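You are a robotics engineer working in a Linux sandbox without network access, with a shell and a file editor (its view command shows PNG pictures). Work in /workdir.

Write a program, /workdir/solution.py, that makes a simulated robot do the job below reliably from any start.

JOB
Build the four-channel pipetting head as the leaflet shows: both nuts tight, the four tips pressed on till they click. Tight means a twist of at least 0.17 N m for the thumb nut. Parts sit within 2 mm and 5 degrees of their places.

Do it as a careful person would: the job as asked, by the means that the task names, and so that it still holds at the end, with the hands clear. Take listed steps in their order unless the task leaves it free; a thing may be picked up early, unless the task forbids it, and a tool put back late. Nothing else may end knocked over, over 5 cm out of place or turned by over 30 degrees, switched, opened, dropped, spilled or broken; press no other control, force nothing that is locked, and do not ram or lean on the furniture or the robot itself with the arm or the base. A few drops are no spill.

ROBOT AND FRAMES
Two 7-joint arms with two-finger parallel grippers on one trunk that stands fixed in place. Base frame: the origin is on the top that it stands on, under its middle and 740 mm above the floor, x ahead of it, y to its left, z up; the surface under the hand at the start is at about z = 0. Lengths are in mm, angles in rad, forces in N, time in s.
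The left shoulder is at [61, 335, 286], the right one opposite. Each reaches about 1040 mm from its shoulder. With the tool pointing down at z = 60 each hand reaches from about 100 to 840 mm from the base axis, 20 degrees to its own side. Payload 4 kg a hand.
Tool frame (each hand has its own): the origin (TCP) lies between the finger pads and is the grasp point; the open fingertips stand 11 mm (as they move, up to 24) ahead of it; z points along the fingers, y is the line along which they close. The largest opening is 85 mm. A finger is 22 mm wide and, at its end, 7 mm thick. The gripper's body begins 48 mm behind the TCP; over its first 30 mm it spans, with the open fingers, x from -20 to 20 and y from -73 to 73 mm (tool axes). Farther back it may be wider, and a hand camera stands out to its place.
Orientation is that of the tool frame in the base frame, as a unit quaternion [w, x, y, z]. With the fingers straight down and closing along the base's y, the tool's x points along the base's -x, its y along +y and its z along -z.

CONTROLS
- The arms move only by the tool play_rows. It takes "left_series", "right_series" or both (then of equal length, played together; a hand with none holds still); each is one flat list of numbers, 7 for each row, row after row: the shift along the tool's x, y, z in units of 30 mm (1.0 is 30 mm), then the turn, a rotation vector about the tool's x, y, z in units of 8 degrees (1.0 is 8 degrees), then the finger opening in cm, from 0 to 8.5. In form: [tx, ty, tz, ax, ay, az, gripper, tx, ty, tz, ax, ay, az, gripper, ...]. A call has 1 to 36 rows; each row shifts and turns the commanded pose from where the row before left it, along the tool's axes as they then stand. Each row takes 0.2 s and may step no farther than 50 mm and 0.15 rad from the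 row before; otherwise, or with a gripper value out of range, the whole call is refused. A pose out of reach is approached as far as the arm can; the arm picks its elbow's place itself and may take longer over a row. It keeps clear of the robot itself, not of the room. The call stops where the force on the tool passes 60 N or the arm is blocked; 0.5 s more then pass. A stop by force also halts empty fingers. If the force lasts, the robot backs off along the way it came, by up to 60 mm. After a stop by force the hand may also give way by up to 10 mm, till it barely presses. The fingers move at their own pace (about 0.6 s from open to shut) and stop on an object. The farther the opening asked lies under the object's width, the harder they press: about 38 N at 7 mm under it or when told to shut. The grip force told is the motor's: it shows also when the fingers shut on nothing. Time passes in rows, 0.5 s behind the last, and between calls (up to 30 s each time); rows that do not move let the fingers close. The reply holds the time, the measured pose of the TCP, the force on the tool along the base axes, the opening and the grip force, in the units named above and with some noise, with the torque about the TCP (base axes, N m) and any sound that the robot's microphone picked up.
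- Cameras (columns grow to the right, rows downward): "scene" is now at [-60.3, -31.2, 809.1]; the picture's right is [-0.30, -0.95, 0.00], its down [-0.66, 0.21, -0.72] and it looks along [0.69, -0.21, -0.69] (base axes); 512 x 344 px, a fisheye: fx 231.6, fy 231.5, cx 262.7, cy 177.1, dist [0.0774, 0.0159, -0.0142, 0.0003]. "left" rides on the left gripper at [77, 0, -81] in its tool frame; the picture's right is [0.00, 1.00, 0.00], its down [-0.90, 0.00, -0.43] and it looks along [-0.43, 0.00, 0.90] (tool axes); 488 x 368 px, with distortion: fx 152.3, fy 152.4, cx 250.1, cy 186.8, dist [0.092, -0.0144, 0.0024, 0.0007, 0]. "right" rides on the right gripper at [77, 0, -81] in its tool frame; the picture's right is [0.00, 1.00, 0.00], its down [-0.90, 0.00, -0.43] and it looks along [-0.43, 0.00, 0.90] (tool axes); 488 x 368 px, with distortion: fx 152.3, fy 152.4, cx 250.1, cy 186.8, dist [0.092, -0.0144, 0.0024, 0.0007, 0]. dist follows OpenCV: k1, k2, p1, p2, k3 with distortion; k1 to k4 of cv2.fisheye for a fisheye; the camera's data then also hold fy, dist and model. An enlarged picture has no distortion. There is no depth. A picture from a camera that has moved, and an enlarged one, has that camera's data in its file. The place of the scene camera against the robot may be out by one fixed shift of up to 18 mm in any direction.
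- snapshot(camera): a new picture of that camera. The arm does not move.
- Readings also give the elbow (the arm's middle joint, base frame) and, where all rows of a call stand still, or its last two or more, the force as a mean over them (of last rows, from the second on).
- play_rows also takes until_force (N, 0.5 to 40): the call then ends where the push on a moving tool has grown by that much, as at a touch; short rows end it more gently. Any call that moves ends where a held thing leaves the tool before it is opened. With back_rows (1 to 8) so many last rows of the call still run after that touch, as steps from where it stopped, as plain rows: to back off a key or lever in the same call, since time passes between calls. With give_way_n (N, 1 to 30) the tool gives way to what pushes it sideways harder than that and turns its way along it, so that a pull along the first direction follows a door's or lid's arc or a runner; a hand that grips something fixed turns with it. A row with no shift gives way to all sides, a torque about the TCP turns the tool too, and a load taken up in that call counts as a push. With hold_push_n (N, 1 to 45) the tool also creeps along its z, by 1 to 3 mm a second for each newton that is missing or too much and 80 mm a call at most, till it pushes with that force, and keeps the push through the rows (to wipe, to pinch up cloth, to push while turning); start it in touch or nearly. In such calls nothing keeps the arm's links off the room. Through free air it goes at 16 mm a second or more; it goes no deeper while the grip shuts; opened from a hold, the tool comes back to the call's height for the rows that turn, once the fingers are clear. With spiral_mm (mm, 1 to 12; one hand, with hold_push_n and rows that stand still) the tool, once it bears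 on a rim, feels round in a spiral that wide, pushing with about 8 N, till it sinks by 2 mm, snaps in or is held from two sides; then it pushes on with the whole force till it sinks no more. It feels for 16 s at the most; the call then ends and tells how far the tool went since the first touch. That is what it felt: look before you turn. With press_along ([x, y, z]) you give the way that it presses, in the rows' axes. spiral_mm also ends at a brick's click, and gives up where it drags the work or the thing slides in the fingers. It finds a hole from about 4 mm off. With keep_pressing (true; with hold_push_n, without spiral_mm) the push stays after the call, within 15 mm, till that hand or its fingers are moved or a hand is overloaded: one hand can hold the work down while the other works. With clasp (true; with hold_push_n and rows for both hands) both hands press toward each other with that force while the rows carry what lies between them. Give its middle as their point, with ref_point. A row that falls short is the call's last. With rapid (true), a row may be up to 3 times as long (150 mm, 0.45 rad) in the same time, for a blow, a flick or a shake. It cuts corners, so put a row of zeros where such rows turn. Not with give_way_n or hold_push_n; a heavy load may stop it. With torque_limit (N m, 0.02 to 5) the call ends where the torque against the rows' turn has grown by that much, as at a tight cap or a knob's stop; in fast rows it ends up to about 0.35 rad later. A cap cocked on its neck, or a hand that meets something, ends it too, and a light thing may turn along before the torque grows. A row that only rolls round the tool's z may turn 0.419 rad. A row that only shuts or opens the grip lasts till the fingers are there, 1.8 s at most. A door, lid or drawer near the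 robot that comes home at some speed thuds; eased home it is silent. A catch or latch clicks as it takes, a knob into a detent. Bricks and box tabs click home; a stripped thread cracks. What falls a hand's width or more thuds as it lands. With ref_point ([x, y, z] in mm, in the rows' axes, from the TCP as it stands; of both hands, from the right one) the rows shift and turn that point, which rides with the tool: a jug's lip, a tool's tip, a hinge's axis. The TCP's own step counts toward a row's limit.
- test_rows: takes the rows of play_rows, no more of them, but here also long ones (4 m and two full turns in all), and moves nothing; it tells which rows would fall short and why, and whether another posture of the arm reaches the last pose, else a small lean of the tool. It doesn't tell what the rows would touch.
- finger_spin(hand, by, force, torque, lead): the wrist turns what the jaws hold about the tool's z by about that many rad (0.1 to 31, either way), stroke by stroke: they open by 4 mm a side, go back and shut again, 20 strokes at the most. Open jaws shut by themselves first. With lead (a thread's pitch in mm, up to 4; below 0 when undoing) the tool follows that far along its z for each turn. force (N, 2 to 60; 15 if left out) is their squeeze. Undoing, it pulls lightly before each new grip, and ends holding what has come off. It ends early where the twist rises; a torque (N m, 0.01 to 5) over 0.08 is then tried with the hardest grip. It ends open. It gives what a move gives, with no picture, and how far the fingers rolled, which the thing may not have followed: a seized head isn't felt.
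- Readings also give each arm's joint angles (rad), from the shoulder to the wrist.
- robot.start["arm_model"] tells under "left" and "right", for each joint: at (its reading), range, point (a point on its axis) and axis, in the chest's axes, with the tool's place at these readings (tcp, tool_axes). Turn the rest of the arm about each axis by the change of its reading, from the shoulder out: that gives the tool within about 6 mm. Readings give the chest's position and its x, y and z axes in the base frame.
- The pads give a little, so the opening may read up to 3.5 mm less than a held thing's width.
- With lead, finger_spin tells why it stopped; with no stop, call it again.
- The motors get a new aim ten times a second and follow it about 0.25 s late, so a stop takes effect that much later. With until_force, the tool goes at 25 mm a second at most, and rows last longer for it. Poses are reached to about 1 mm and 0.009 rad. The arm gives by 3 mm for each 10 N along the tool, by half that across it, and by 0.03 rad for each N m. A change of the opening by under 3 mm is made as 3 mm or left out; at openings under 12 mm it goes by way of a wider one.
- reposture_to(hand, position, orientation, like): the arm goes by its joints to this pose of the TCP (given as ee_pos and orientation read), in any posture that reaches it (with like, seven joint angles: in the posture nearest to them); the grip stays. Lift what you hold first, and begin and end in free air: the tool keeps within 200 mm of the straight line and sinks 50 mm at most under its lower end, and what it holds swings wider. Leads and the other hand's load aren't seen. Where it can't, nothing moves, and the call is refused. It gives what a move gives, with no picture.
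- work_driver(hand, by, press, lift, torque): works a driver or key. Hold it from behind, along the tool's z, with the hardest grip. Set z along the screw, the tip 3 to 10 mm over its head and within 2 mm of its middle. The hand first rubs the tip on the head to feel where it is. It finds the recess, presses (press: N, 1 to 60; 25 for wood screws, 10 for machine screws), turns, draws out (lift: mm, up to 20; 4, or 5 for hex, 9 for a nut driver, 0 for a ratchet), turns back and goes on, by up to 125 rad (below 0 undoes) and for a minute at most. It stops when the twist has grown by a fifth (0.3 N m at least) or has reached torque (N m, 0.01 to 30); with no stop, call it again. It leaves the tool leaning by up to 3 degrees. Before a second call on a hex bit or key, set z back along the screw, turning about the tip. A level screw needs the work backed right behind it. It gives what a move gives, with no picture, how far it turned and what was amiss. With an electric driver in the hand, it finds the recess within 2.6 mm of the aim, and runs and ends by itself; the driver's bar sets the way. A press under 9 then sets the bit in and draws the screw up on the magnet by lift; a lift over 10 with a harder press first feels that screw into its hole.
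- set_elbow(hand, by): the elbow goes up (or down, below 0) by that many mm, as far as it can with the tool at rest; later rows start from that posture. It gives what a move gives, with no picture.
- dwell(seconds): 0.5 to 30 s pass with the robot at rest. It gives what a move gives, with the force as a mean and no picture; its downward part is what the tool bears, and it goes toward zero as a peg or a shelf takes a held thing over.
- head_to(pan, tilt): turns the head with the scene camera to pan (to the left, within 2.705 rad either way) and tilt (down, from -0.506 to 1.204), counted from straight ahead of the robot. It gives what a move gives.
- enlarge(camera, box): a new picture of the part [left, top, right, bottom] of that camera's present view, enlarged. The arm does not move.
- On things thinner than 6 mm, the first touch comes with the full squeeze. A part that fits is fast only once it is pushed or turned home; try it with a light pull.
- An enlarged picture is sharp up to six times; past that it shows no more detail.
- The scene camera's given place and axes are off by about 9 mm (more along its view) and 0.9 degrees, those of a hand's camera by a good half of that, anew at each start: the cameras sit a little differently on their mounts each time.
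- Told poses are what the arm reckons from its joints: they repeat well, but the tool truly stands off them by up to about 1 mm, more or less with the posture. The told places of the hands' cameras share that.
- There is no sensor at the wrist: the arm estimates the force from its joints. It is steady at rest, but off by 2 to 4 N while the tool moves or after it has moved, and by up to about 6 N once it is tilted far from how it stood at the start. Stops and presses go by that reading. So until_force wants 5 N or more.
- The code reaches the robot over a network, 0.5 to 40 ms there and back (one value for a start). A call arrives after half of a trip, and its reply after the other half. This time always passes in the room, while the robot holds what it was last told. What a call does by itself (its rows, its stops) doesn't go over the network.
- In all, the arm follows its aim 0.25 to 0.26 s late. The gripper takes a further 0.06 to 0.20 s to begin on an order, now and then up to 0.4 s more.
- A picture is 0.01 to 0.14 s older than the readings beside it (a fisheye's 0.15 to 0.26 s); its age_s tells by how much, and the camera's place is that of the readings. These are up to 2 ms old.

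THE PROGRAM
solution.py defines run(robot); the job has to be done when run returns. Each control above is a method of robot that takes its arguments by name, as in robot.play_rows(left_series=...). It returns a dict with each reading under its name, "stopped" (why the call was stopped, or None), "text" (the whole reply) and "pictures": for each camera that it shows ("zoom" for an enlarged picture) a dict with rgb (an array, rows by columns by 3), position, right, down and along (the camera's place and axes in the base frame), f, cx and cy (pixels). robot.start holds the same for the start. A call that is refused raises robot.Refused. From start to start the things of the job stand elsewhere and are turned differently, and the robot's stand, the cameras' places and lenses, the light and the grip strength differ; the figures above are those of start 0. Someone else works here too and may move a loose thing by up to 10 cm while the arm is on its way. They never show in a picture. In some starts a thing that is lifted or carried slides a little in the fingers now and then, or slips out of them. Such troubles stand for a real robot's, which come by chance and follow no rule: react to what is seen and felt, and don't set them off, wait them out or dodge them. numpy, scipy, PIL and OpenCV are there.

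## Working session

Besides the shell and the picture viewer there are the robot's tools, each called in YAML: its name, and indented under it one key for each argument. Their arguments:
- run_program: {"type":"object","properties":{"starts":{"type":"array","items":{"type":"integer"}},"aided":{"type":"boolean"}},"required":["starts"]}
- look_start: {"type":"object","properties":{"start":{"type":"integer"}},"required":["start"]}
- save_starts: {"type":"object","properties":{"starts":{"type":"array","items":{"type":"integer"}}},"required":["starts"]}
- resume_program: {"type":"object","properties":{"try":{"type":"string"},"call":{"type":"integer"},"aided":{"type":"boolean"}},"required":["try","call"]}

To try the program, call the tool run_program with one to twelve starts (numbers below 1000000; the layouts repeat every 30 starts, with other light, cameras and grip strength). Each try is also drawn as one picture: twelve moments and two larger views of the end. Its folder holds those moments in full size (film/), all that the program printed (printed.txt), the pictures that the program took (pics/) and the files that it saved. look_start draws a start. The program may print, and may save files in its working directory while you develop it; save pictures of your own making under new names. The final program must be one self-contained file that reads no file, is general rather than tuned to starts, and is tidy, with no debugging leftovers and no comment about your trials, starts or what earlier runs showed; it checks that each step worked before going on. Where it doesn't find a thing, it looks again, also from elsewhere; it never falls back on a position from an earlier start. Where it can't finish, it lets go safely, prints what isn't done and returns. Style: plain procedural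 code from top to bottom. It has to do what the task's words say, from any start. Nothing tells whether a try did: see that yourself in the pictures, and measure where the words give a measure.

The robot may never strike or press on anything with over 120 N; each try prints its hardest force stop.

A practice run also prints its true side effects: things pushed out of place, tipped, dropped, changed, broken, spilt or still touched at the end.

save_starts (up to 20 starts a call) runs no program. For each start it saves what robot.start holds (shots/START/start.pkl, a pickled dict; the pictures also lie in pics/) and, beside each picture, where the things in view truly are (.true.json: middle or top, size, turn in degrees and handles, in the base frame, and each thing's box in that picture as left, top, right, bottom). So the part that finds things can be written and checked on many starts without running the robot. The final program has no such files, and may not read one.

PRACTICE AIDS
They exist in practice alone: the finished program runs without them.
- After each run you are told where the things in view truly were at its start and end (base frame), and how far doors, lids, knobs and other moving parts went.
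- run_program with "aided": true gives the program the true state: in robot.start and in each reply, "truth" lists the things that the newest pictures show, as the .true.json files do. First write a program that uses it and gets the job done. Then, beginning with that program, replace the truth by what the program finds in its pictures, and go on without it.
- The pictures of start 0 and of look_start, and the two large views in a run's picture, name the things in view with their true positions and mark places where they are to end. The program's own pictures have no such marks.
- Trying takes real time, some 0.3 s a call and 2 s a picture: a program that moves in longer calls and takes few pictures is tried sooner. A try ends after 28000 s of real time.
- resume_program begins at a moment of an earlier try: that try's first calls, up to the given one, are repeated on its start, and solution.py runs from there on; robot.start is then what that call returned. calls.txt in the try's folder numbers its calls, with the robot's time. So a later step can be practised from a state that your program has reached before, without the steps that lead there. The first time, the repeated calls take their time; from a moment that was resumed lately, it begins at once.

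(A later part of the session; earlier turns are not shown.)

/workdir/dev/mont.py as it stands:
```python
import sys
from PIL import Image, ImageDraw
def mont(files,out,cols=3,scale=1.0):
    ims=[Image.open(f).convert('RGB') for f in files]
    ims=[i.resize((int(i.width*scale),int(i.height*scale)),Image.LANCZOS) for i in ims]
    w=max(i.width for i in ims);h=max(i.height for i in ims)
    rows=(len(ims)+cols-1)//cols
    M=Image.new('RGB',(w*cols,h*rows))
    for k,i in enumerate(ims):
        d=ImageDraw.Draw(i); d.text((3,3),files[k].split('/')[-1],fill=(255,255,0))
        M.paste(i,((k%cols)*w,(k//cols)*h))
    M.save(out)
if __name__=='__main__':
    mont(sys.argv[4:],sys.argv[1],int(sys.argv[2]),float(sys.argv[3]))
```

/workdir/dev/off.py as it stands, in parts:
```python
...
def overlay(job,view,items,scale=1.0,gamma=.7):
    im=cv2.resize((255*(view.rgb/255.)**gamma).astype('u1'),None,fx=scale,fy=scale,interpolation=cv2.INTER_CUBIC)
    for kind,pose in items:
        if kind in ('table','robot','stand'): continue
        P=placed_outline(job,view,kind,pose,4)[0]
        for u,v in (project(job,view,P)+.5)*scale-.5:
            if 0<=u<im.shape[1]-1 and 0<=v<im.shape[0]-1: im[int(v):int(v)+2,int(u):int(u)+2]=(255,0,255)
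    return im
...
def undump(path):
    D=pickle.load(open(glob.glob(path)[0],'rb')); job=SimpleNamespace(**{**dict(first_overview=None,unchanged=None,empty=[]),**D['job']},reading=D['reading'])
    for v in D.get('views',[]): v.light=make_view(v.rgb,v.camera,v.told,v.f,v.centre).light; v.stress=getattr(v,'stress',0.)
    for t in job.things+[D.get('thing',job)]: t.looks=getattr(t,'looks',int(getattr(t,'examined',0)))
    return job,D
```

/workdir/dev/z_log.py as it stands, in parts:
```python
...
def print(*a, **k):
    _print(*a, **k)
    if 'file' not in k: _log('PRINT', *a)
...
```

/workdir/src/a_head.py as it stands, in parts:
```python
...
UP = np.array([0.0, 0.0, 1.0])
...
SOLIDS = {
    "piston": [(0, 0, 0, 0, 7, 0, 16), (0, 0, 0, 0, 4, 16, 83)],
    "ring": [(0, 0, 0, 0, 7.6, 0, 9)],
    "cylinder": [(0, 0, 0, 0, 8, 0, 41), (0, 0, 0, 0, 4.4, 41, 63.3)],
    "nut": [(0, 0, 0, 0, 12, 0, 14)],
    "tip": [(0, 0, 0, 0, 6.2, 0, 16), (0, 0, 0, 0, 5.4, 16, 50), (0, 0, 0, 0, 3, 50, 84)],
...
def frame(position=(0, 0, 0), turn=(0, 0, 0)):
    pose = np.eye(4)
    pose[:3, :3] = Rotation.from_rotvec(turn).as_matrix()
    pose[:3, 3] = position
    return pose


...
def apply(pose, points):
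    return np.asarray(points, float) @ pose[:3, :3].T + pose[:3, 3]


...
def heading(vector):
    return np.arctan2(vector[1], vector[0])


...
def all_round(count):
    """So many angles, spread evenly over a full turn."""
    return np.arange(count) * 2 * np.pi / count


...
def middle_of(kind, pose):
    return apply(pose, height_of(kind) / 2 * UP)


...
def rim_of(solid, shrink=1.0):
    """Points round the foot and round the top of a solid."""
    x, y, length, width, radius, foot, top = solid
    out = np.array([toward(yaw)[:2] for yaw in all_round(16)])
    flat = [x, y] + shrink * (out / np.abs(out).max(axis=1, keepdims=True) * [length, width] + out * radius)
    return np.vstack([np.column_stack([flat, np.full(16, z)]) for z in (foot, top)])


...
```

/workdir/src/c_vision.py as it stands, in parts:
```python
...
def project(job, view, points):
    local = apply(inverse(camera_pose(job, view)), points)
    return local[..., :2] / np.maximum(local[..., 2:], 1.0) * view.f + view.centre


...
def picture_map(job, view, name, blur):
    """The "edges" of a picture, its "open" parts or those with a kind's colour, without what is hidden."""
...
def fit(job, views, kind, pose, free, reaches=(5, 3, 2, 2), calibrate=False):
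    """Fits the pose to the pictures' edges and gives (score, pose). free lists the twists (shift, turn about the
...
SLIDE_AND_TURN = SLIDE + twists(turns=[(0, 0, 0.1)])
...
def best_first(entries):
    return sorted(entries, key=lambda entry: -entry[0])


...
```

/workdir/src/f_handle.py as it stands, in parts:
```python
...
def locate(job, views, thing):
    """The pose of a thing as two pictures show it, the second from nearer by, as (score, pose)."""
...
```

```bash
cd /workdir && python3 dev/mont.py /tmp/o.jpg 2 0.8 runs/030_start74/dbg/{075,107,110,142}_loc.jpg; ls runs/030_start74/dbg | grep -E '^(07[2-5]|10[6-9]|110|14[0-2])' | tr '\n' ' '; cat dev/e18.py
```

```text
072_ovw.pkl 072_upd.jpg 073_upd.jpg 073_upd.pkl 074_upd.jpg 074_upd.pkl 075_loc.jpg 075_loc.pkl 106_upd.jpg 106_upd.pkl 107_loc.jpg 107_loc.pkl 108_ovw.pkl 108_upd.jpg 109_upd.jpg 109_upd.pkl 110_loc.jpg 110_loc.pkl 140_upd.jpg 140_upd.pkl 141_upd.jpg 141_upd.pkl 142_loc.jpg 142_loc.pkl # re-run locate on one dump and draw
exec(open('dev/off.py').read())
NM={'piston':'piston','ring':'seal ring','cylinder':'cylinder','guide':'guide plate','clamp':'clamp plate','tip':'pipette tip','nut':'thumb nut'}
rows=[]
for p in sys.argv[1:]:
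    job,D=undump(p); th=D['thing']
    s,pose=locate(job,D['views'],th); m=middle_of(th.kind,pose)
    print(p,s,pose[:3,3],pose[:3,2],[(t['centre'],t.get('tilt'),t.get('turn')) for t in D['truth'] if t['name']==NM[th.kind] and size_of(m-t['centre'])<40])
    rows.append(np.hstack([cv2.resize(overlay(job,v,[(th.kind,pose)]),(600,600)) for v in D['views']]))
cv2.imwrite('/tmp/o.jpg',np.vstack(rows)[...,::-1])
```

View /tmp/o.jpg

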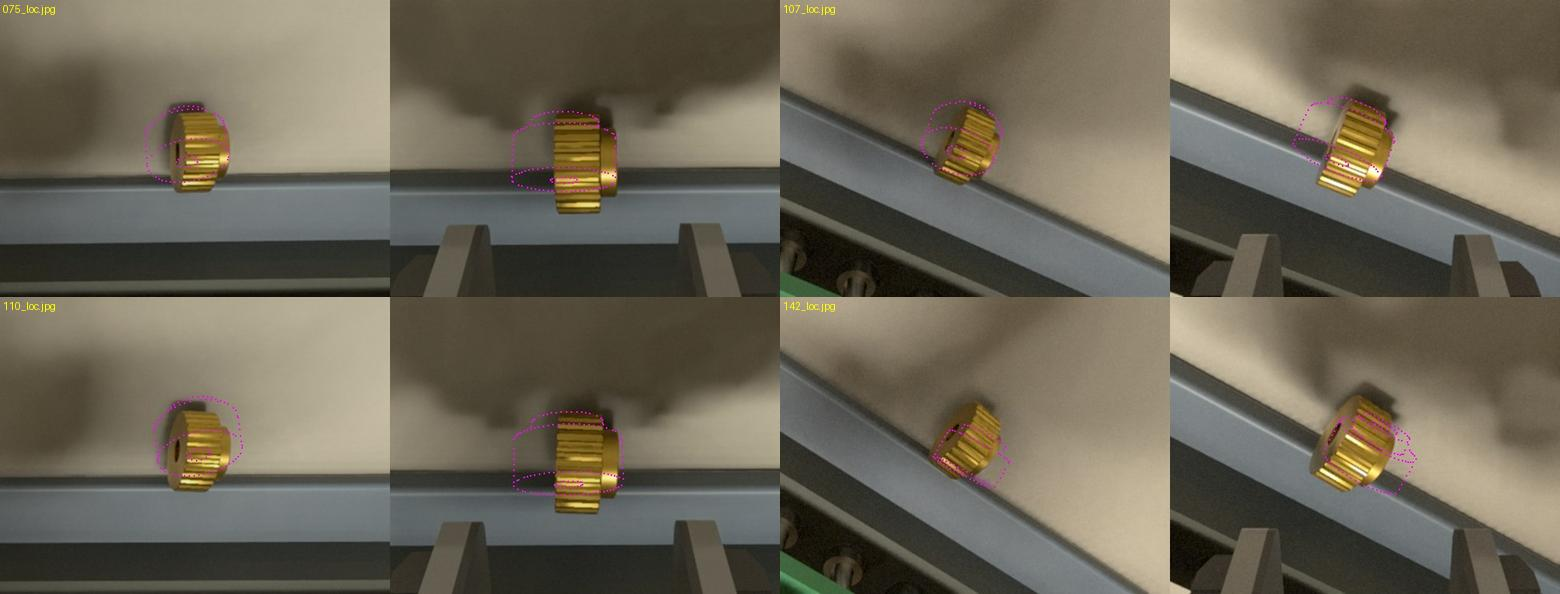

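```bash
cd /workdir && cat > dev/e24.py <<'EOF'
exec(open('dev/off.py').read())
def overlap(job,views,kind,pose):
    t=0
    for v in views:
        m=np.zeros(v.hidden.shape,np.uint8)
        for s in ([(0,0,0,0,8,0,4),(0,0,0,0,12,4,14)] if kind=='nut' else SOLIDS[kind]):
            cv2.fillConvexPoly(m,cv2.convexHull(project(job,v,apply(pose,rim_of(s))).astype(np.int32)),1)
        c=picture_map(job,v,kind,1.0); t+=(c*m).sum()/np.maximum(c,m).sum()
    return t/len(views)
rows=[]
for n in ('075','107','110','142','069','070'):
    job,D=undump(f'runs/030_start74/dbg/{n}_loc.pkl'); V=D['views']; th=D['thing']
    mid=middle_of('nut',th.pose); best=[]
    for yaw in all_round(24):
        for dx,dy in product(range(-12,13,3),repeat=2):
            p=frame((mid[0]+dx,mid[1]+dy,12),yaw*UP)@frame(turn=(0,np.pi/2,0))@frame(-7*UP)
            best.append((overlap(job,V[1:],'nut',p),p))
    out=[(s0,*fit(job,V,'nut',p,SLIDE_AND_TURN,(5,3,2))) for s0,p in best_first(best)[:6]]
    s,pose=locate(job,V,th)
    print(n,'locate %.2f iou %.2f'%(s,overlap(job,V,'nut',pose)),[('%.2f %.2f %.2f'%(a,b,overlap(job,V,'nut',p)),middle_of('nut',p).round(1),round(float(heading(p[:2,2])),2)) for a,b,p in out[:4]],flush=True)
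    p=max(out,key=lambda e:e[1])[2]
    rows.append(np.hstack([cv2.resize(overlay(job,v,[('nut',p)]),(400,305)) for v in V]+[cv2.resize((255*picture_map(job,V[1],'nut',1.0)).astype('u1')[...,None].repeat(3,2),(400,305))]))
cv2.imwrite('/tmp/o.jpg',np.vstack(rows[:4])[...,::-1])
EOF
python3 dev/e24.py
```

```text
075 locate 0.27 iou 0.49 [('0.89 0.45 0.86', array([334. , -95.4,  12. ]), 1.58), ('0.83 0.01 0.77', array([333.4, -94.9,  12. ]), 1.31), ('0.80 0.10 0.76', array([334. , -95.1,  12. ]), -1.58), ('0.79 0.31 0.77', array([336.2, -95.3,  12. ]), 1.57)]
107 locate 0.26 iou 0.53 [('0.75 -0.02 0.74', array([331.5, -96.8,  12. ]), 1.58), ('0.75 0.05 0.79', array([334.5, -96.7,  12. ]), 1.81), ('0.73 -0.00 0.73', array([335.3, -96.7,  12. ]), 1.57), ('0.71 0.02 0.75', array([332.1, -96.8,  12. ]), 1.82)]
110 locate 0.25 iou 0.51 [('0.85 0.45 0.89', array([334.2, -92.5,  12. ]), 1.51), ('0.81 0.14 0.84', array([334.5, -92.3,  12. ]), 1.37), ('0.78 0.05 0.77', array([334.3, -92.5,  12. ]), -1.59), ('0.78 0.05 0.74', array([331.8, -92.1,  12. ]), 1.34)]
142 locate 0.17 iou 0.50 [('0.77 0.05 0.78', array([335.3, -94.1,  12. ]), 1.82), ('0.75 0.03 0.75', array([335.4, -94.1,  12. ]), 2.07), ('0.74 0.03 0.76', array([332.2, -94.1,  12. ]), 1.6), ('0.74 0.04 0.74', array([335.7, -94.3,  12. ]), 1.58)]
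069 locate 0.65 iou 0.94 [('0.95 0.63 0.94', array([ 476.9, -101.1,   12. ]), 0.5), ('0.92 0.30 0.90', array([ 476.9, -101.2,   12. ]), 0.75), ('0.91 0.35 0.91', array([ 476.9, -101.3,   12. ]), 0.32), ('0.90 0.31 0.86', array([479.6, -98.3,  12. ]), -2.37)]
070 locate 0.48 iou 0.81 [('0.83 0.08 0.73', array([ 476.8, -100.6,   12. ]), -2.88), ('0.83 0.16 0.71', array([ 476.8, -101.3,   12. ]), 0.8), ('0.83 0.47 0.80', array([ 475.7, -101.2,   12. ]), 0.51), ('0.82 0.13 0.70', array([ 476.7, -101.4,   12. ]), 1.05)]
```

View /tmp/o.jpg

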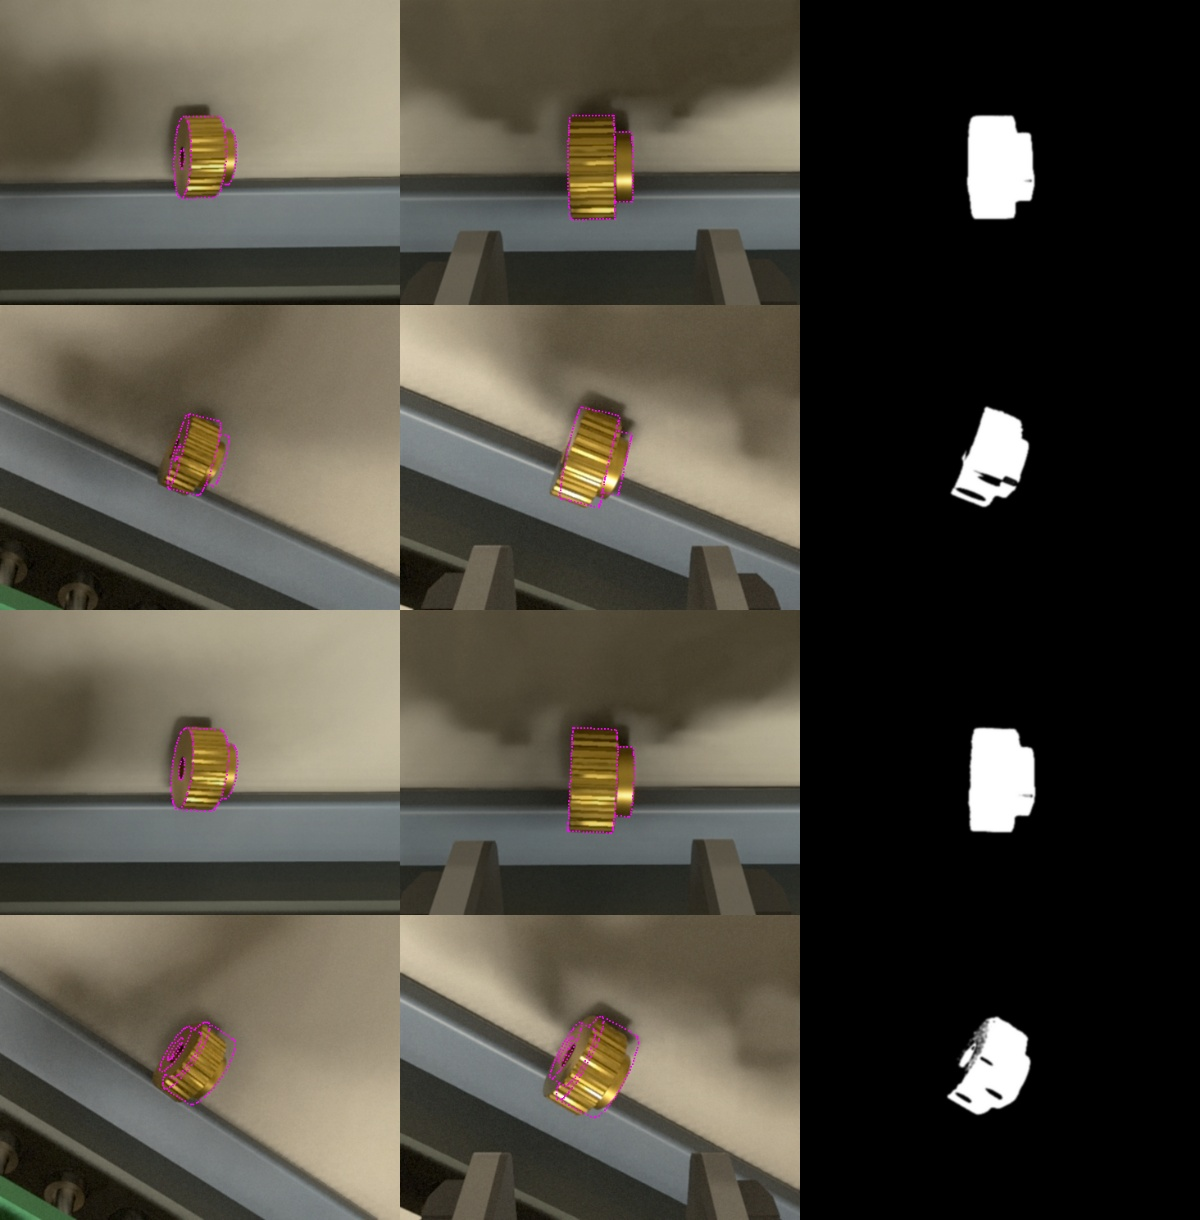

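```bash
cd /workdir && ls src dev old runs | head -120 && wc -l src/*.py && diff -rq src old/src_033
```

```text
dev:
b.sh
cal_left.npy
cal_right.npy
calbase.py
dbg.py
e1.py
e10.py
e11.py
e12.py
e13.py
e14.py
e15.py
e16.py
e17.py
e18.py
e19.py
e2.py
e20.py
e21.py
e22.py
e23.py
e24.py
e3.py
e4.py
e5.py
e6.py
e7.py
e8.py
e9.py
ed.py
eq.py
lg.sh
meas.py
mkres.py
mont.py
mos.py
off.py
ortho.py
sl.py
t1.py
t2.py
t3.py
t4.py
t5.py
t6.py
t7.py
t8.py
t9.py
tlib.py
undef.py
xlib.py
z_drop.py
z_log.py
z_smoke.py
z_state.py
z_tip.py

old:
a_head.py
b_motion.py
c_vision.py
src_022
src_027
src_028
src_028pre
src_030
src_031
src_032
src_033

runs:
002_start0
003_start0
004_start0
005_start0
006_start0
007_start0
008_start0
009_start0
010_start0
011_start0
012_start0
013_start0
014_start0
015_start0
015_start1
015_start2
015_start3
015_start4
015_start5
015_start6
015_start7
015_start8
015_start9
016_start40
016_start41
016_start42
016_start43
016_start44
016_start45
016_start46
016_start47
016_start48
016_start49
017_start0
017_start47
017_start7
018_start0
018_start1
018_start47
018_start7
019_start7
020_start30
020_start31
020_start32
020_start33
020_start34
020_start35
020_start36
  227 src/a_head.py
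  312 src/b_motion.py
  350 src/c_vision.py
  159 src/d_survey.py
  199 src/e_plan.py
  364 src/f_handle.py
  238 src/g_run.py
 1849 total
```

```bash
cd /workdir && cat src/a_head.py src/b_motion.py
```

```text
"""Builds the four-channel pipetting head.

The scene camera finds the things, each hand's camera is calibrated on the head's foot, and then every part is
looked at from near by, gripped, checked in the hand, put in its place by feel and checked there.
Lengths are in mm, angles in rad, and poses are 4 x 4 matrices in the robot's base frame.
"""
from contextlib import suppress
from functools import lru_cache, reduce
from itertools import product
from types import SimpleNamespace

import cv2
import numpy as np
from scipy.spatial.transform import Rotation

HANDS = ("left", "right")
SIDE = {"left": 1, "right": -1}
UP = np.array([0.0, 0.0, 1.0])
AROUND = np.array(list(product((-1, 0, 1), (-1, 0, 1), (0,))))
SHOULDER = {hand: np.array([60.0, 330.0 * SIDE[hand], 286.0]) for hand in HANDS}
UPPER_ARM, FOREARM, WRIST_TO_TCP = 421.0, 314.0, 310.0

# The leaflet's steps: each kind of part, its places along the head's foot, the height at which it sits there and
# the height at which it enters its place.
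CHANNELS = (-40.5, -13.5, 13.5, 40.5)
STUDS = (-78.0, 78.0)
PLACES = {"piston": CHANNELS, "guide": (0.0,), "ring": CHANNELS, "cylinder": CHANNELS, "clamp": (0.0,), "nut": STUDS,
          "tip": CHANNELS}
SEAT = {"piston": 20.0, "guide": 62.0, "ring": 70.0, "cylinder": 79.0, "clamp": 120.0, "nut": 128.0, "tip": 128.0}
MOUTH = {"piston": 30.0, "guide": 141.5, "ring": 103.0, "cylinder": 103.0, "clamp": 142.5, "nut": 141.5, "tip": 142.5}
NAME = {"piston": "piston", "guide": "guide plate", "ring": "seal ring", "cylinder": "cylinder", "clamp": "clamp plate",
        "nut": "thumb nut", "tip": "tip"}
FALLS_BACK = {"ring": 0.55, "nut": 0.35}  # The squat parts, and a tilt from which they fall back onto their foot.
LYING_TILT = {"piston": 1.617, "tip": 1.62}
FIRST_TOUCH = {"nut": 5.3, "tip": 3.7}  # How far over their seats these stay till they are turned or pressed home.
THREAD_PITCH, NUT_TORQUE, LAST_TORQUE, WOUND_BACK = 1.0, 0.2, 0.28, 1.3
MOST_TILT = 0.03

# Where the pads may press on a part: its width there, the lowest and highest height, and heights to aim at.
GRIP = {"piston": (8.0, 22, 80, (66,)), "ring": (15.4, 0, 9, (4.5,)), "cylinder": (16.0, 0, 41, (30, 20)),
        "nut": (24.0, 4, 14, (9,)), "tip": (11.6, 12, 34, (25.5,)), "guide": (30.0, 0, 8, (4,)),
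        "clamp": (30.0, 0, 8, (4,))}
SPARE, HOVER, MOST_LEAN = 10.0, 45.0, 0.55

# Round parts as (radius, height) outlines, from the foot outward, up and in again.
PROFILE = {
    "piston": [(0, 0), (7, 0), (7, 16), (4, 16), (4, 80.5), (2.6, 83), (0, 83)],
    "ring": [(4.3, 0.8), (5, 0), (7.6, 0), (7.6, 9), (5, 9), (4.3, 8.2)],
    "cylinder": [(0, 32), (4.3, 32), (4.3, 1), (5.3, 0), (8, 0), (8, 41), (4.4, 41), (4.4, 55.5), (3, 63.3), (0, 63.3)],
    "nut": [(3, 0.9), (3.9, 0), (8, 0), (8, 4), (11.9, 4), (11.9, 14), (3.1, 14)],
    "tip": [(0, 16), (4.7, 16), (4.7, 0), (6.2, 0), (6.2, 16), (5.6, 16), (4.9, 42), (0.8, 84), (0, 84)],
}
PLATE_HOLES = {"guide": (5.6, 6.0), "clamp": (5.4, 3.8)}
RACK_PLACES = [(x, y) for x in (-63, -21, 21, 63) for y in (-25, 25)]
IN_RACK = {"piston": 4.0, "tip": 12.0}
ON_STAND = 14.0
TABLE_REACH = (560.0, 365.0)

# The room that things take, as rounded prisms: middle x and y, half length, half width, corner radius, foot, top.
SOLIDS = {
    "piston": [(0, 0, 0, 0, 7, 0, 16), (0, 0, 0, 0, 4, 16, 83)],
    "ring": [(0, 0, 0, 0, 7.6, 0, 9)],
    "cylinder": [(0, 0, 0, 0, 8, 0, 41), (0, 0, 0, 0, 4.4, 41, 63.3)],
    "nut": [(0, 0, 0, 0, 12, 0, 14)],
    "tip": [(0, 0, 0, 0, 6.2, 0, 16), (0, 0, 0, 0, 5.4, 16, 50), (0, 0, 0, 0, 3, 50, 84)],
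    "guide": [(0, 0, 92, 15, 0, 0, 8)],
    "clamp": [(0, 0, 92, 15, 0, 0, 8)],
    "base": [(0, 0, 115, 40, 0, 0, 8), (0, 0, 92, 18, 0, 8, 30), *[(x, 0, 0, 0, 6.3, 30, 62) for x in STUDS],
             *[(x, 0, 0, 0, 4.4, 62, 141.5) for x in STUDS]],
    "rack": [(0, 0, 90, 50, 0, 0, 12), *[(x, y, 0, 0, 3.5, 12, 24) for x, y in RACK_PLACES]],
    "stand": [(-60, 0, 5, 53, 0, 0, 14), (60, 0, 5, 53, 0, 0, 14), (0, 0, 60, 10, 0, 0, 6)],
    "leaflet": [(0, 148.5, 212, 150, 0, -120, 0)],
    "wall": [(0, 150, 700, 150, 0, 0, 900)],
    "table": [(0, 0, 1500, 1500, 0, -100, 0)],
    "robot": [(0, 0, 0, 0, 55, 0, 45), (0, 0, 0, 0, 30, 45, 330), (2, 0, 72, 22, 4, 105, 142),
              (60, 330, 0, 0, 52, 0, 345), (60, -330, 0, 0, 52, 0, 345)],
}
SUPPORTS = ("table", "base", "rack", "stand")
CLEAR_MATCH, FAINT_MATCH = 0.45, 0.3

# Colours against the table's: ranges of log(red / green), log(blue / green) and log(brightness).
SLATE = ((-0.25, 0.1), (0.06, 0.32), (-3, 0.15))
TINT = {
    "piston": [((-0.2, 0.25), (-0.3, 0.25), (-3, 3))],
    "cylinder": [((-0.15, 0.25), (-0.35, 0.06), (-1.3, 3)), ((-0.15, 0.2), (-0.3, 0.2), (-0.1, 3))],
    "ring": [((0.35, 3), (-0.5, 0.4), (-3, 3))],
    "nut": [((-0.25, 0.6), (-3, -0.33), (-3, 3)), ((-0.25, 0.2), (-3, 0.05), (0.4, 3))],
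    "tip": [((-3, -0.18), (0.25, 3), (-3, 3))],
    "guide": [((-3, -0.3), (-3, 0.05), (-3, 3))],
    "clamp": [((-0.2, 0.15), (0.0, 0.32), (-3, -0.4))],
    "base": [SLATE],
    "rack": [SLATE],
    "leaflet": [((-0.15, 0.1), (0.0, 0.2), (0.0, 3))],
    "wall": [((0.0, 0.3), (-0.4, -0.08), (-3, 0.1))],
}


class Trouble(Exception):
    """A step went wrong; the job may try it again."""


# ---------------------------------------------------------------- geometry

def frame(position=(0, 0, 0), turn=(0, 0, 0)):
    pose = np.eye(4)
    pose[:3, :3] = Rotation.from_rotvec(turn).as_matrix()
    pose[:3, 3] = position
    return pose


def spin(angle):
    return frame(turn=(0, 0, angle))


def inverse(pose):
    back = np.eye(4)
    back[:3, :3] = pose[:3, :3].T
    back[:3, 3] = -pose[:3, 3] @ pose[:3, :3]
    return back


def apply(pose, points):
    return np.asarray(points, float) @ pose[:3, :3].T + pose[:3, 3]


def shifted(pose, by):
    moved = np.array(pose)
    moved[..., :3, 3] += by
    return moved


def turn_of(pose):
    return Rotation.from_matrix(pose[:3, :3]).as_rotvec()


def size_of(vectors):
    return np.linalg.norm(vectors, axis=-1)


def unit(vectors):
    return vectors / (size_of(vectors)[..., None] + 1e-12)


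def heading(vector):
    return np.arctan2(vector[1], vector[0])


def toward(yaw):
    return np.array([np.cos(yaw), np.sin(yaw), 0.0])


def all_round(count):
    """So many angles, spread evenly over a full turn."""
    return np.arange(count) * 2 * np.pi / count


def tilt_of(pose):
    return np.arccos(np.clip(pose[..., 2, 2], -1, 1))


def blend(start, end, share):
    pose = start @ frame(turn=share * turn_of(inverse(start) @ end))
    pose[:3, 3] = start[:3, 3] + share * (end[:3, 3] - start[:3, 3])
    return pose


def height_of(kind):
    return max(solid[6] for solid in SOLIDS[kind])


def middle_of(kind, pose):
    return apply(pose, height_of(kind) / 2 * UP)


@lru_cache(None)
def rim_of(solid, shrink=1.0):
    """Points round the foot and round the top of a solid."""
    x, y, length, width, radius, foot, top = solid
    out = np.array([toward(yaw)[:2] for yaw in all_round(16)])
    flat = [x, y] + shrink * (out / np.abs(out).max(axis=1, keepdims=True) * [length, width] + out * radius)
    return np.vstack([np.column_stack([flat, np.full(16, z)]) for z in (foot, top)])


def lowest_point(kind, pose):
    """The middle of the places on which a part bears, at the height of the lowest."""
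    points = apply(pose, np.vstack([rim_of(solid) for solid in SOLIDS[kind]]))
    lowest = points[:, 2].min()
    return np.array([*points[points[:, 2] < lowest + 3, :2].mean(axis=0), lowest])


def has_fallen(kind, pose):
    """Whether this is a long round part that does not stand."""
    return kind in PROFILE and kind not in FALLS_BACK and tilt_of(pose) > 0.1


def right_way_up(kind, pose):
    """Of the two poses of a ring, which is the same at both ends, the one that points up."""
    return pose @ frame(height_of(kind) * UP, (np.pi, 0, 0)) if kind == "ring" and pose[2, 2] < 0 else pose


def add_thing(job, kind, pose, seen_by=None):
    """Notes a thing. A loose one is noted with the camera that saw it, a fixed or mounted one without."""
    thing = SimpleNamespace(kind=kind, pose=right_way_up(kind, pose), seen_by=seen_by, solids=SOLIDS[kind], looks=0)
    job.things.append(thing)
    return thing


def lose(job, thing):
    """Strikes a thing off the list, and notes where to look for it first."""
    job.things = [other for other in job.things if other is not thing]
    job.lost_at = thing.pose[:3, 3]


def doubt(job, thing):
    """Strikes off a thing that may never have been there, so that the next search rather finds it elsewhere."""
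    job.empty.append(middle_of(thing.kind, thing.pose))
    lose(job, thing)


def things_of(job, kind):
    return [thing for thing in job.things if thing.kind == kind]


def loose(job, kind):
    return [thing for thing in things_of(job, kind) if thing.seen_by]


# ---------------------------------------------------------------- the arms and the room they need

def arm_shape(hand, position, pointing):
    """With the elbow up: the way from the shoulder to the wrist, and the forearm's direction."""
    reach = position - WRIST_TO_TCP * pointing - SHOULDER[hand]
    span = size_of(reach)
    bend = np.arccos(np.clip((span ** 2 - UPPER_ARM ** 2 - FOREARM ** 2) / (2 * UPPER_ARM * FOREARM), -1, 1))
    slope = np.arccos(reach[..., 2] / span) + np.arctan2(UPPER_ARM * np.sin(bend), FOREARM + UPPER_ARM * np.cos(bend))
    return reach, unit(reach * [1, 1, 0]) * np.sin(slope)[..., None] + UP * np.cos(slope)[..., None]


def roll_of(hand, poses):
    """The last joint's angle: 0 where the camera is on the outside of the wrist's bend."""
    forearm = arm_shape(hand, poses[..., :3, 3], poses[..., :3, 2])[1]
    return np.arctan2((forearm * poses[..., :3, 1]).sum(-1), (forearm * poses[..., :3, 0]).sum(-1))


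def tool_pose(hand, position, roll, pointing=-UP):
    position, pointing = np.array(position, float), unit(np.array(pointing, float))
    aside = unit(np.cross(pointing, arm_shape(hand, position, pointing)[1]))
    pose = np.eye(4)
    pose[:3] = np.column_stack([np.cross(aside, pointing), aside, pointing, position])
    return pose @ spin(-roll)


def strain(hand, poses):
    """How near the poses lie to the arm's limits: 0 where it is at ease, 1 or more where it cannot go."""
    pointing = poses[..., :3, 2]
    reach, forearm = arm_shape(hand, poses[..., :3, 3], pointing)
    kink = np.arccos(np.clip((forearm * pointing).sum(-1), -1, 1))
    twist = np.arccos(np.clip((unit(np.cross(forearm, pointing)) * unit(np.cross(UP, reach))).sum(-1), -1, 1))
    span, level_span, roll = size_of(reach), size_of(reach[..., :2]), np.abs(roll_of(hand, poses))
    return np.max([np.zeros_like(span), (320 - span) / 65, (span - 620) / 100, (220 - level_span) / 120,
                   (kink - 1.7) / 0.28, (0.6 - kink) / 0.35, (twist - 1.0) / 0.9, roll - 1.7], axis=0)


def fingertip(opening):
    return np.interp(opening, (16, 30, 45, 85), (24.2, 23.4, 22, 11))


@lru_cache(None)
def gripper_balls(opening):
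    """The gripper and the wrist as balls (x, y, z, radius) in the tool frame."""
    inner, tip = opening / 2, fingertip(opening - 10)
    finger = [(x, inner + 3.2, z, 3.2) for x in (-7.8, -2.6, 2.6, 7.8) for z in np.linspace(tip - 3.2, -10, 6)]
    finger += [(x, inner + y, tip, 0) for x in (-11, 11) for y in (0, 6.5)]
    finger += [(x, inner + 13, z, 0) for x in (-8, 8) for z in np.linspace(tip - 7, -19, 6)]
    finger += [(0, inner + 6.5, z, 6.5) for z in np.linspace(tip - 12, -19, 4)]
    finger += [(0, inner + 6, -32, 15), (0, inner + 19, -32, 15), (0, inner + 22, -52, 20), (0, 50, -70, 21),
               (0, 25, -67, 20), (0, 20, -90, 27), (63, 30, -153, 23)]
    finger += [(-43, 4, -95, 13), (-43, 4, -108, 13), (-55, 5, -83, 0), *[(-55, 15, z, 0) for z in (-83, -101, -120)]]
    middle = [(0, 0, -67, 20), (0, 0, -120, 43), (0, 0, -155, 45), (82, 0, -98, 25), (55, 0, -115, 20),
              (63, 0, -153, 23), *[(0, 0, z, 55) for z in (-200, -245, -290, -325)]]
    return np.vstack([finger, np.array(finger) * [1, -1, 1, 1], middle])


def part_balls(kind, hold):
    """A held part as balls in the tool frame."""
    if kind not in PROFILE:
        balls = np.array([(x, y, 4, 4) for x in np.linspace(-88, 88, 23) for y in (-11, 11)])
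    else:
        balls = np.array([(0, 0, z, radius) for *_, radius, foot, top in SOLIDS[kind]
                          for z in np.linspace(foot, top, 4)])
        balls[:, 2] = np.clip(balls[:, 2], balls[:, 3], height_of(kind) - balls[:, 3])
    return np.column_stack([apply(hold, balls[:, :3]), balls[:, 3]])


def arm_links(job, hand):
    """An arm as it stands, as things."""
    tool = measured(job, hand)
    joints = [SHOULDER[hand], np.array(job.reading[hand + "_elbow"]), apply(tool, -WRIST_TO_TCP * UP), tool[:3, 3]]
    links = []
    for start, end, radius in zip(joints, joints[1:], (65, 55, 80)):
        along = unit(end - start)
        pose = frame(start, unit(np.cross(UP, along)) * np.arccos(np.clip(along[2], -1, 1)))
        links.append(SimpleNamespace(kind="robot", pose=pose, seen_by=None,
                                     solids=[(0, 0, 0, 0, radius, -30, size_of(end - start) + 30)]))
    return links


def gaps(things, poses, balls, most=30.0):
    """For each solid of the things near by and each pose of the balls, the least gap between them."""
    points = (np.einsum("nij,kj->nki", poses[:, :3, :3], balls[:, :3]) + poses[:, None, :3, 3]).reshape(-1, 3)
    radii = np.tile(balls[:, 3], len(poses))
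    low, high = points.T - radii - most, points.T + radii + most
    least = [np.full(len(poses), most)]
    for thing in things:
        margin = 25.0 if thing.kind == "wall" else 1.5 if thing.seen_by else 0.0
        corners = apply(thing.pose, np.vstack([rim_of(solid) for solid in thing.solids]))
        within = (low < corners.max(axis=0)[:, None] + margin) & (high > corners.min(axis=0)[:, None] - margin)
        near = np.flatnonzero(within[0] & within[1] & within[2])
        local = apply(inverse(thing.pose), points[near])
        for x, y, length, width, radius, foot, top in thing.solids if len(near) else ():
            over = np.abs(local[:, :2] - [x, y]) - [length, width]
            side = size_of(np.maximum(over, 0)) + np.minimum(over.max(axis=1), 0) - radius - margin
            end = np.maximum(foot - local[:, 2], local[:, 2] - top)
            outside, inside = np.hypot(np.maximum(side, 0), np.maximum(end, 0)), np.minimum(np.maximum(side, end), 0)
            gap = np.full(len(points), most)
            gap[near] = outside + inside - radii[near]
            least.append(gap.reshape(len(poses), len(balls)).min(axis=1))
    return np.array(least)


def room_at(things, points, most=30.0):
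    """How far each point lies from the nearest of the things."""
    return gaps(things, shifted(np.tile(np.eye(4), (len(points), 1, 1)), points), np.zeros((1, 4)), most).min(axis=0)


# ---------------------------------------------------------------- moving the hands

def measured(job, hand):
    w, x, y, z = job.reading[hand + "_orientation"]
    return frame(job.reading[hand + "_ee_pos"], Rotation.from_quat([x, y, z, w]).as_rotvec())


def series(job, hand, path):
    rows, at = [], job.aim[hand]
    for pose in path:
        step = inverse(at) @ pose
        rows += [*(step[:3, 3] / 30), *(turn_of(step) / np.radians(8)), job.opening[hand] / 10]
        at = pose
    return {hand + "_series": [float(value) for value in rows]}


def play(job, hand, path, rest=0, **options):
    """Plays a row for each pose, then still rows. Tells why the robot stopped, or None."""
    path = list(path) + [path[-1] if len(path) else job.aim[hand]] * rest
    for first in range(0, len(path), 36):
        part = path[first:first + 36]
        job.reading = job.robot.play_rows(**series(job, hand, part), **options)
        job.aim[hand] = part[-1]
        if job.reading["stopped"] or options.keys() & {"hold_push_n", "give_way_n"}:
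            job.aim[hand] = measured(job, hand)
            return job.reading["stopped"]
    return None


def steps(start, end, step):
    """Poses along a straight way, in even steps."""
    whole = inverse(start) @ end
    count = int(np.ceil(max(size_of(whole[:3, 3]) / step, size_of(turn_of(whole)) / 0.05, 0.1)))
    return [blend(start, end, (index + 1) / count) for index in range(count)]


def swing(hand, start, end, step=36.0, turn=0.11):
    """Poses along a straight way, gently begun and ended, on which the last joint turns evenly."""
    first, last = [np.array([*pose[:3, 3], *pose[:3, 2], roll_of(hand, pose)]) for pose in (start, end)]
    shares = np.linspace(0, 1, 13)
    marks = [tool_pose(hand, at[:3], at[6], at[3:6]) for at in first + shares[:, None] * (last - first)]
    legs = [inverse(one) @ other for one, other in zip(marks, marks[1:])]
    effort = np.cumsum([0] + [max(size_of(leg[:3, 3]) / step, size_of(turn_of(leg)) / turn, 1e-3) for leg in legs])
    paces = np.cumsum([0.4, *[1] * int(effort[-1]), 0.6, *[0.25] * int(effort[-1] > 0.5)])
    shares = np.interp(paces / paces[-1] * effort[-1], effort, shares)
    return [tool_pose(hand, at[:3], at[6], at[3:6]) for at in first + shares[:, None] * (last - first)]


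def move(job, hand, path, rest=0):
    """Goes along a path through free air and checks that the hand has arrived."""
    stopped = play(job, hand, path, rest)
    for allowed in (3, 3, 7):
        off = inverse(path[-1]) @ measured(job, hand)
        if not stopped and size_of(off[:3, 3]) < allowed and size_of(turn_of(off)) < allowed / 100:
            job.aim[hand] = blend(path[-1], measured(job, hand), 0.4 if rest else 0.0)
            return
        stopped = stopped or play(job, hand, [], 3)
    job.aim[hand] = measured(job, hand)
    raise Trouble(f"the {hand} hand did not get to {np.round(path[-1][:3, 3])} ({stopped or 'out of reach'})")


def feel_toward(job, hand, goal, force, step=3.0):
    """Goes slowly toward the goal till it touches something. Tells how far short of it the hand has stayed."""
    if size_of(goal[:3, 3] - job.aim[hand][:3, 3]) > 0.2:
        play(job, hand, steps(job.aim[hand], goal, step), until_force=force)
    return size_of(goal[:3, 3] - measured(job, hand)[:3, 3])


def set_fingers(job, hand, opening):
    job.opening[hand] = opening
    play(job, hand, [], 3)
    return job.reading[hand + "_opening"]


def other_hand(hand):
    return HANDS[1 - HANDS.index(hand)]


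def load_of(job, hand):
    """The gripper and what it holds, as balls."""
    held = job.held and job.held.hand == hand
    return np.vstack([gripper_balls(job.opening[hand]), *([part_balls(job.held.kind, job.held.hold)] if held else [])])


def clearance(job, hand, poses):
    """The room that the hand has at each pose. It needs less from the robot, which keeps clear of itself."""
    robot = things_of(job, "robot") + arm_links(job, other_hand(hand))
    room = gaps([thing for thing in job.things if thing.kind != "robot"], np.array(poses), load_of(job, hand))
    return np.minimum(room.min(axis=0), gaps(robot, np.array(poses), load_of(job, hand)).min(axis=0) * 4 + 16)


def arch(job, hand, start, goal):
    """The lowest way that goes up, across and down with room to spare, or None. A long way also stays over
    whatever part may stand unnoticed on the table."""
    lowest = min(start[2, 3], goal[2, 3])
    if size_of((goal - start)[:2, 3]) > 110:
        lowest = max(lowest, 90 + load_of(job, hand)[:, 2:].sum(axis=1).max())
    for height in range(int(lowest), 470, 20):
        corners = [start, *[shifted(pose, max(0, height - pose[2, 3]) * UP) for pose in (start, goal)], goal]
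        across = np.array([corners[1], *swing(hand, corners[1], corners[2], 12.0, 0.07)])
        share = np.minimum(np.arange(len(across)), np.arange(len(across))[::-1])
        at_ease = strain(hand, across).max() < max(1.08, strain(hand, start) + 0.05)
        if at_ease and np.all(clearance(job, hand, across) > np.minimum(4 + 3 * share, 20)):
            ends = (start, corners[1]), (goal, corners[2])
            upright = [clearance(job, hand, [low, *steps(low, high, 8.0)]) for low, high in ends]
            if all(room.min() > min(1.0, room[0] - 1.0) for room in upright):
                return [pose for one, other in zip(corners, corners[1:]) if not np.allclose(one, other, atol=1e-3)
                        for pose in swing(hand, one, other)] or [goal]
    return None


def way_out(job, hand, pose):
    """The pose a little to one side of this one from which the hand can rise most freely."""
    asides = [shifted(pose, 90 * toward(yaw) + 15 * UP) for yaw in all_round(12)]
    columns = [np.array([shifted(aside, rise * UP) for rise in range(0, 200, 20)]) for aside in asides]
    columns.sort(key=lambda column: 25 * strain(hand, column).max() - clearance(job, hand, column).min())
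    return next((column[0] for column in columns[:6] if arch(job, hand, pose, column[0])), pose)


def robot_agrees(job, hand, path):
    """Asks the robot whether its joints and its own body let the hand follow a path."""
    marks = path[::-1][::int(np.ceil(len(path) / 36))][::-1]
    try:
        return "would fall short" not in job.robot.test_rows(**series(job, hand, marks))["text"]
    except job.robot.Refused:
        return True


def route(job, hand, goal, beyond=None):
    """A free path to the goal, from which the hand can also go straight on to the pose beyond; or None.
    It leaves the parking pose by the ready pose, and tight corners sideways."""
    if goal is not job.ready[hand]:
        park(job, other_hand(hand))
    if is_parked(job, hand):
        start, lead = job.ready[hand], swing(hand, job.aim[hand], job.ready[hand])
    else:
        raise_elbow(job, hand)
        start, lead = job.aim[hand], []
    for detour in (None, [], [job.ready[hand]]):
        stops = [] if detour is None else [way_out(job, hand, start), *detour, way_out(job, hand, goal)]
        legs = [arch(job, hand, *ends) for ends in zip([start, *stops], [*stops, goal])]
        if all(legs):
            path = sum(legs, lead)
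            if robot_agrees(job, hand, path + (steps(goal, beyond, 15.0) if beyond is not None else [])):
                return path
    return None


def raise_elbow(job, hand):
    """Brings the elbow back up if it has drifted aside of the upright plane through the shoulder and the wrist."""
    tool = measured(job, hand)
    aside = unit(np.cross(UP, arm_shape(hand, tool[:3, 3], tool[:3, 2])[0]))
    if abs((job.reading[hand + "_elbow"] - SHOULDER[hand]) @ aside) > 130 and job.aim[hand] is not job.raised_at:
        job.reading = job.robot.set_elbow(hand=hand, by=200)
        job.aim[hand] = job.raised_at = measured(job, hand)


def is_parked(job, hand):
    return size_of(job.aim[hand][:3, 3] - job.parking[hand][:3, 3]) < 20


def travel(job, hand, goal, rest=3):
    path = route(job, hand, goal)
    if path is None:
        raise Trouble(f"the {hand} hand has no free way to {np.round(goal[:3, 3])}")
    move(job, hand, path, rest)


def unwind(job, hand, goal):
    """Takes an arm by its joints to a pose in free air, into the posture that has the elbow up."""
    x, y, z, w = Rotation.from_matrix(goal[:3, :3]).as_quat()
    like = [-SIDE[hand] * float(heading(goal[:3, 3] - SHOULDER[hand])), 0, 0, 1.4, 0, 1.3, 0]
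    job.reading = job.robot.reposture_to(hand=hand, position=goal[:3, 3].tolist(), like=like,
                                         orientation=[float(part) for part in (w, x, y, z)])
    job.aim[hand] = measured(job, hand)


def park(job, hand):
    """Takes an arm out of the way; one that is stuck first feels its way back and up."""
    if is_parked(job, hand):
        return
    try:
        travel(job, hand, job.ready[hand], 0)
    except Trouble:
        feel_toward(job, hand, job.aim[hand] @ frame(-40 * UP), 15, 5.0)
        feel_toward(job, hand, shifted(job.aim[hand], max(0, 380 - job.aim[hand][2, 3]) * UP), 15, 5.0)
        job.aim[hand] = measured(job, hand)
        if job.aim[hand][2, 3] < 280:
            raise
        unwind(job, hand, job.ready[hand])
    unwind(job, hand, job.parking[hand])


def raise_the_arms(job):
    """Parks both arms high over the table, each toward where its hand began, since no wall stands that way."""
    bearings = {hand: heading(job.aim[hand][:3, 3] - SHOULDER[hand]) for hand in HANDS}
    crowding = max(0, bearings["right"] - bearings["left"] - 0.8) / 2
    for hand in HANDS:
        around = frame(SHOULDER[hand] * [1, 1, 0], (bearings[hand] + SIDE[hand] * crowding) * UP)
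        job.parking[hand] = tool_pose(hand, apply(around, (460, 0, 810)), 0, around[:3, :3] @ (1, 0, -0.3))
        job.ready[hand] = tool_pose(hand, apply(around, (330, 0, 380)), 0)
        move(job, hand, steps(job.aim[hand], shifted(job.aim[hand], max(1, 380 - job.aim[hand][2, 3]) * UP), 20))
        unwind(job, hand, job.ready[hand])
        move(job, hand, swing(hand, job.aim[hand], job.parking[hand]))
```

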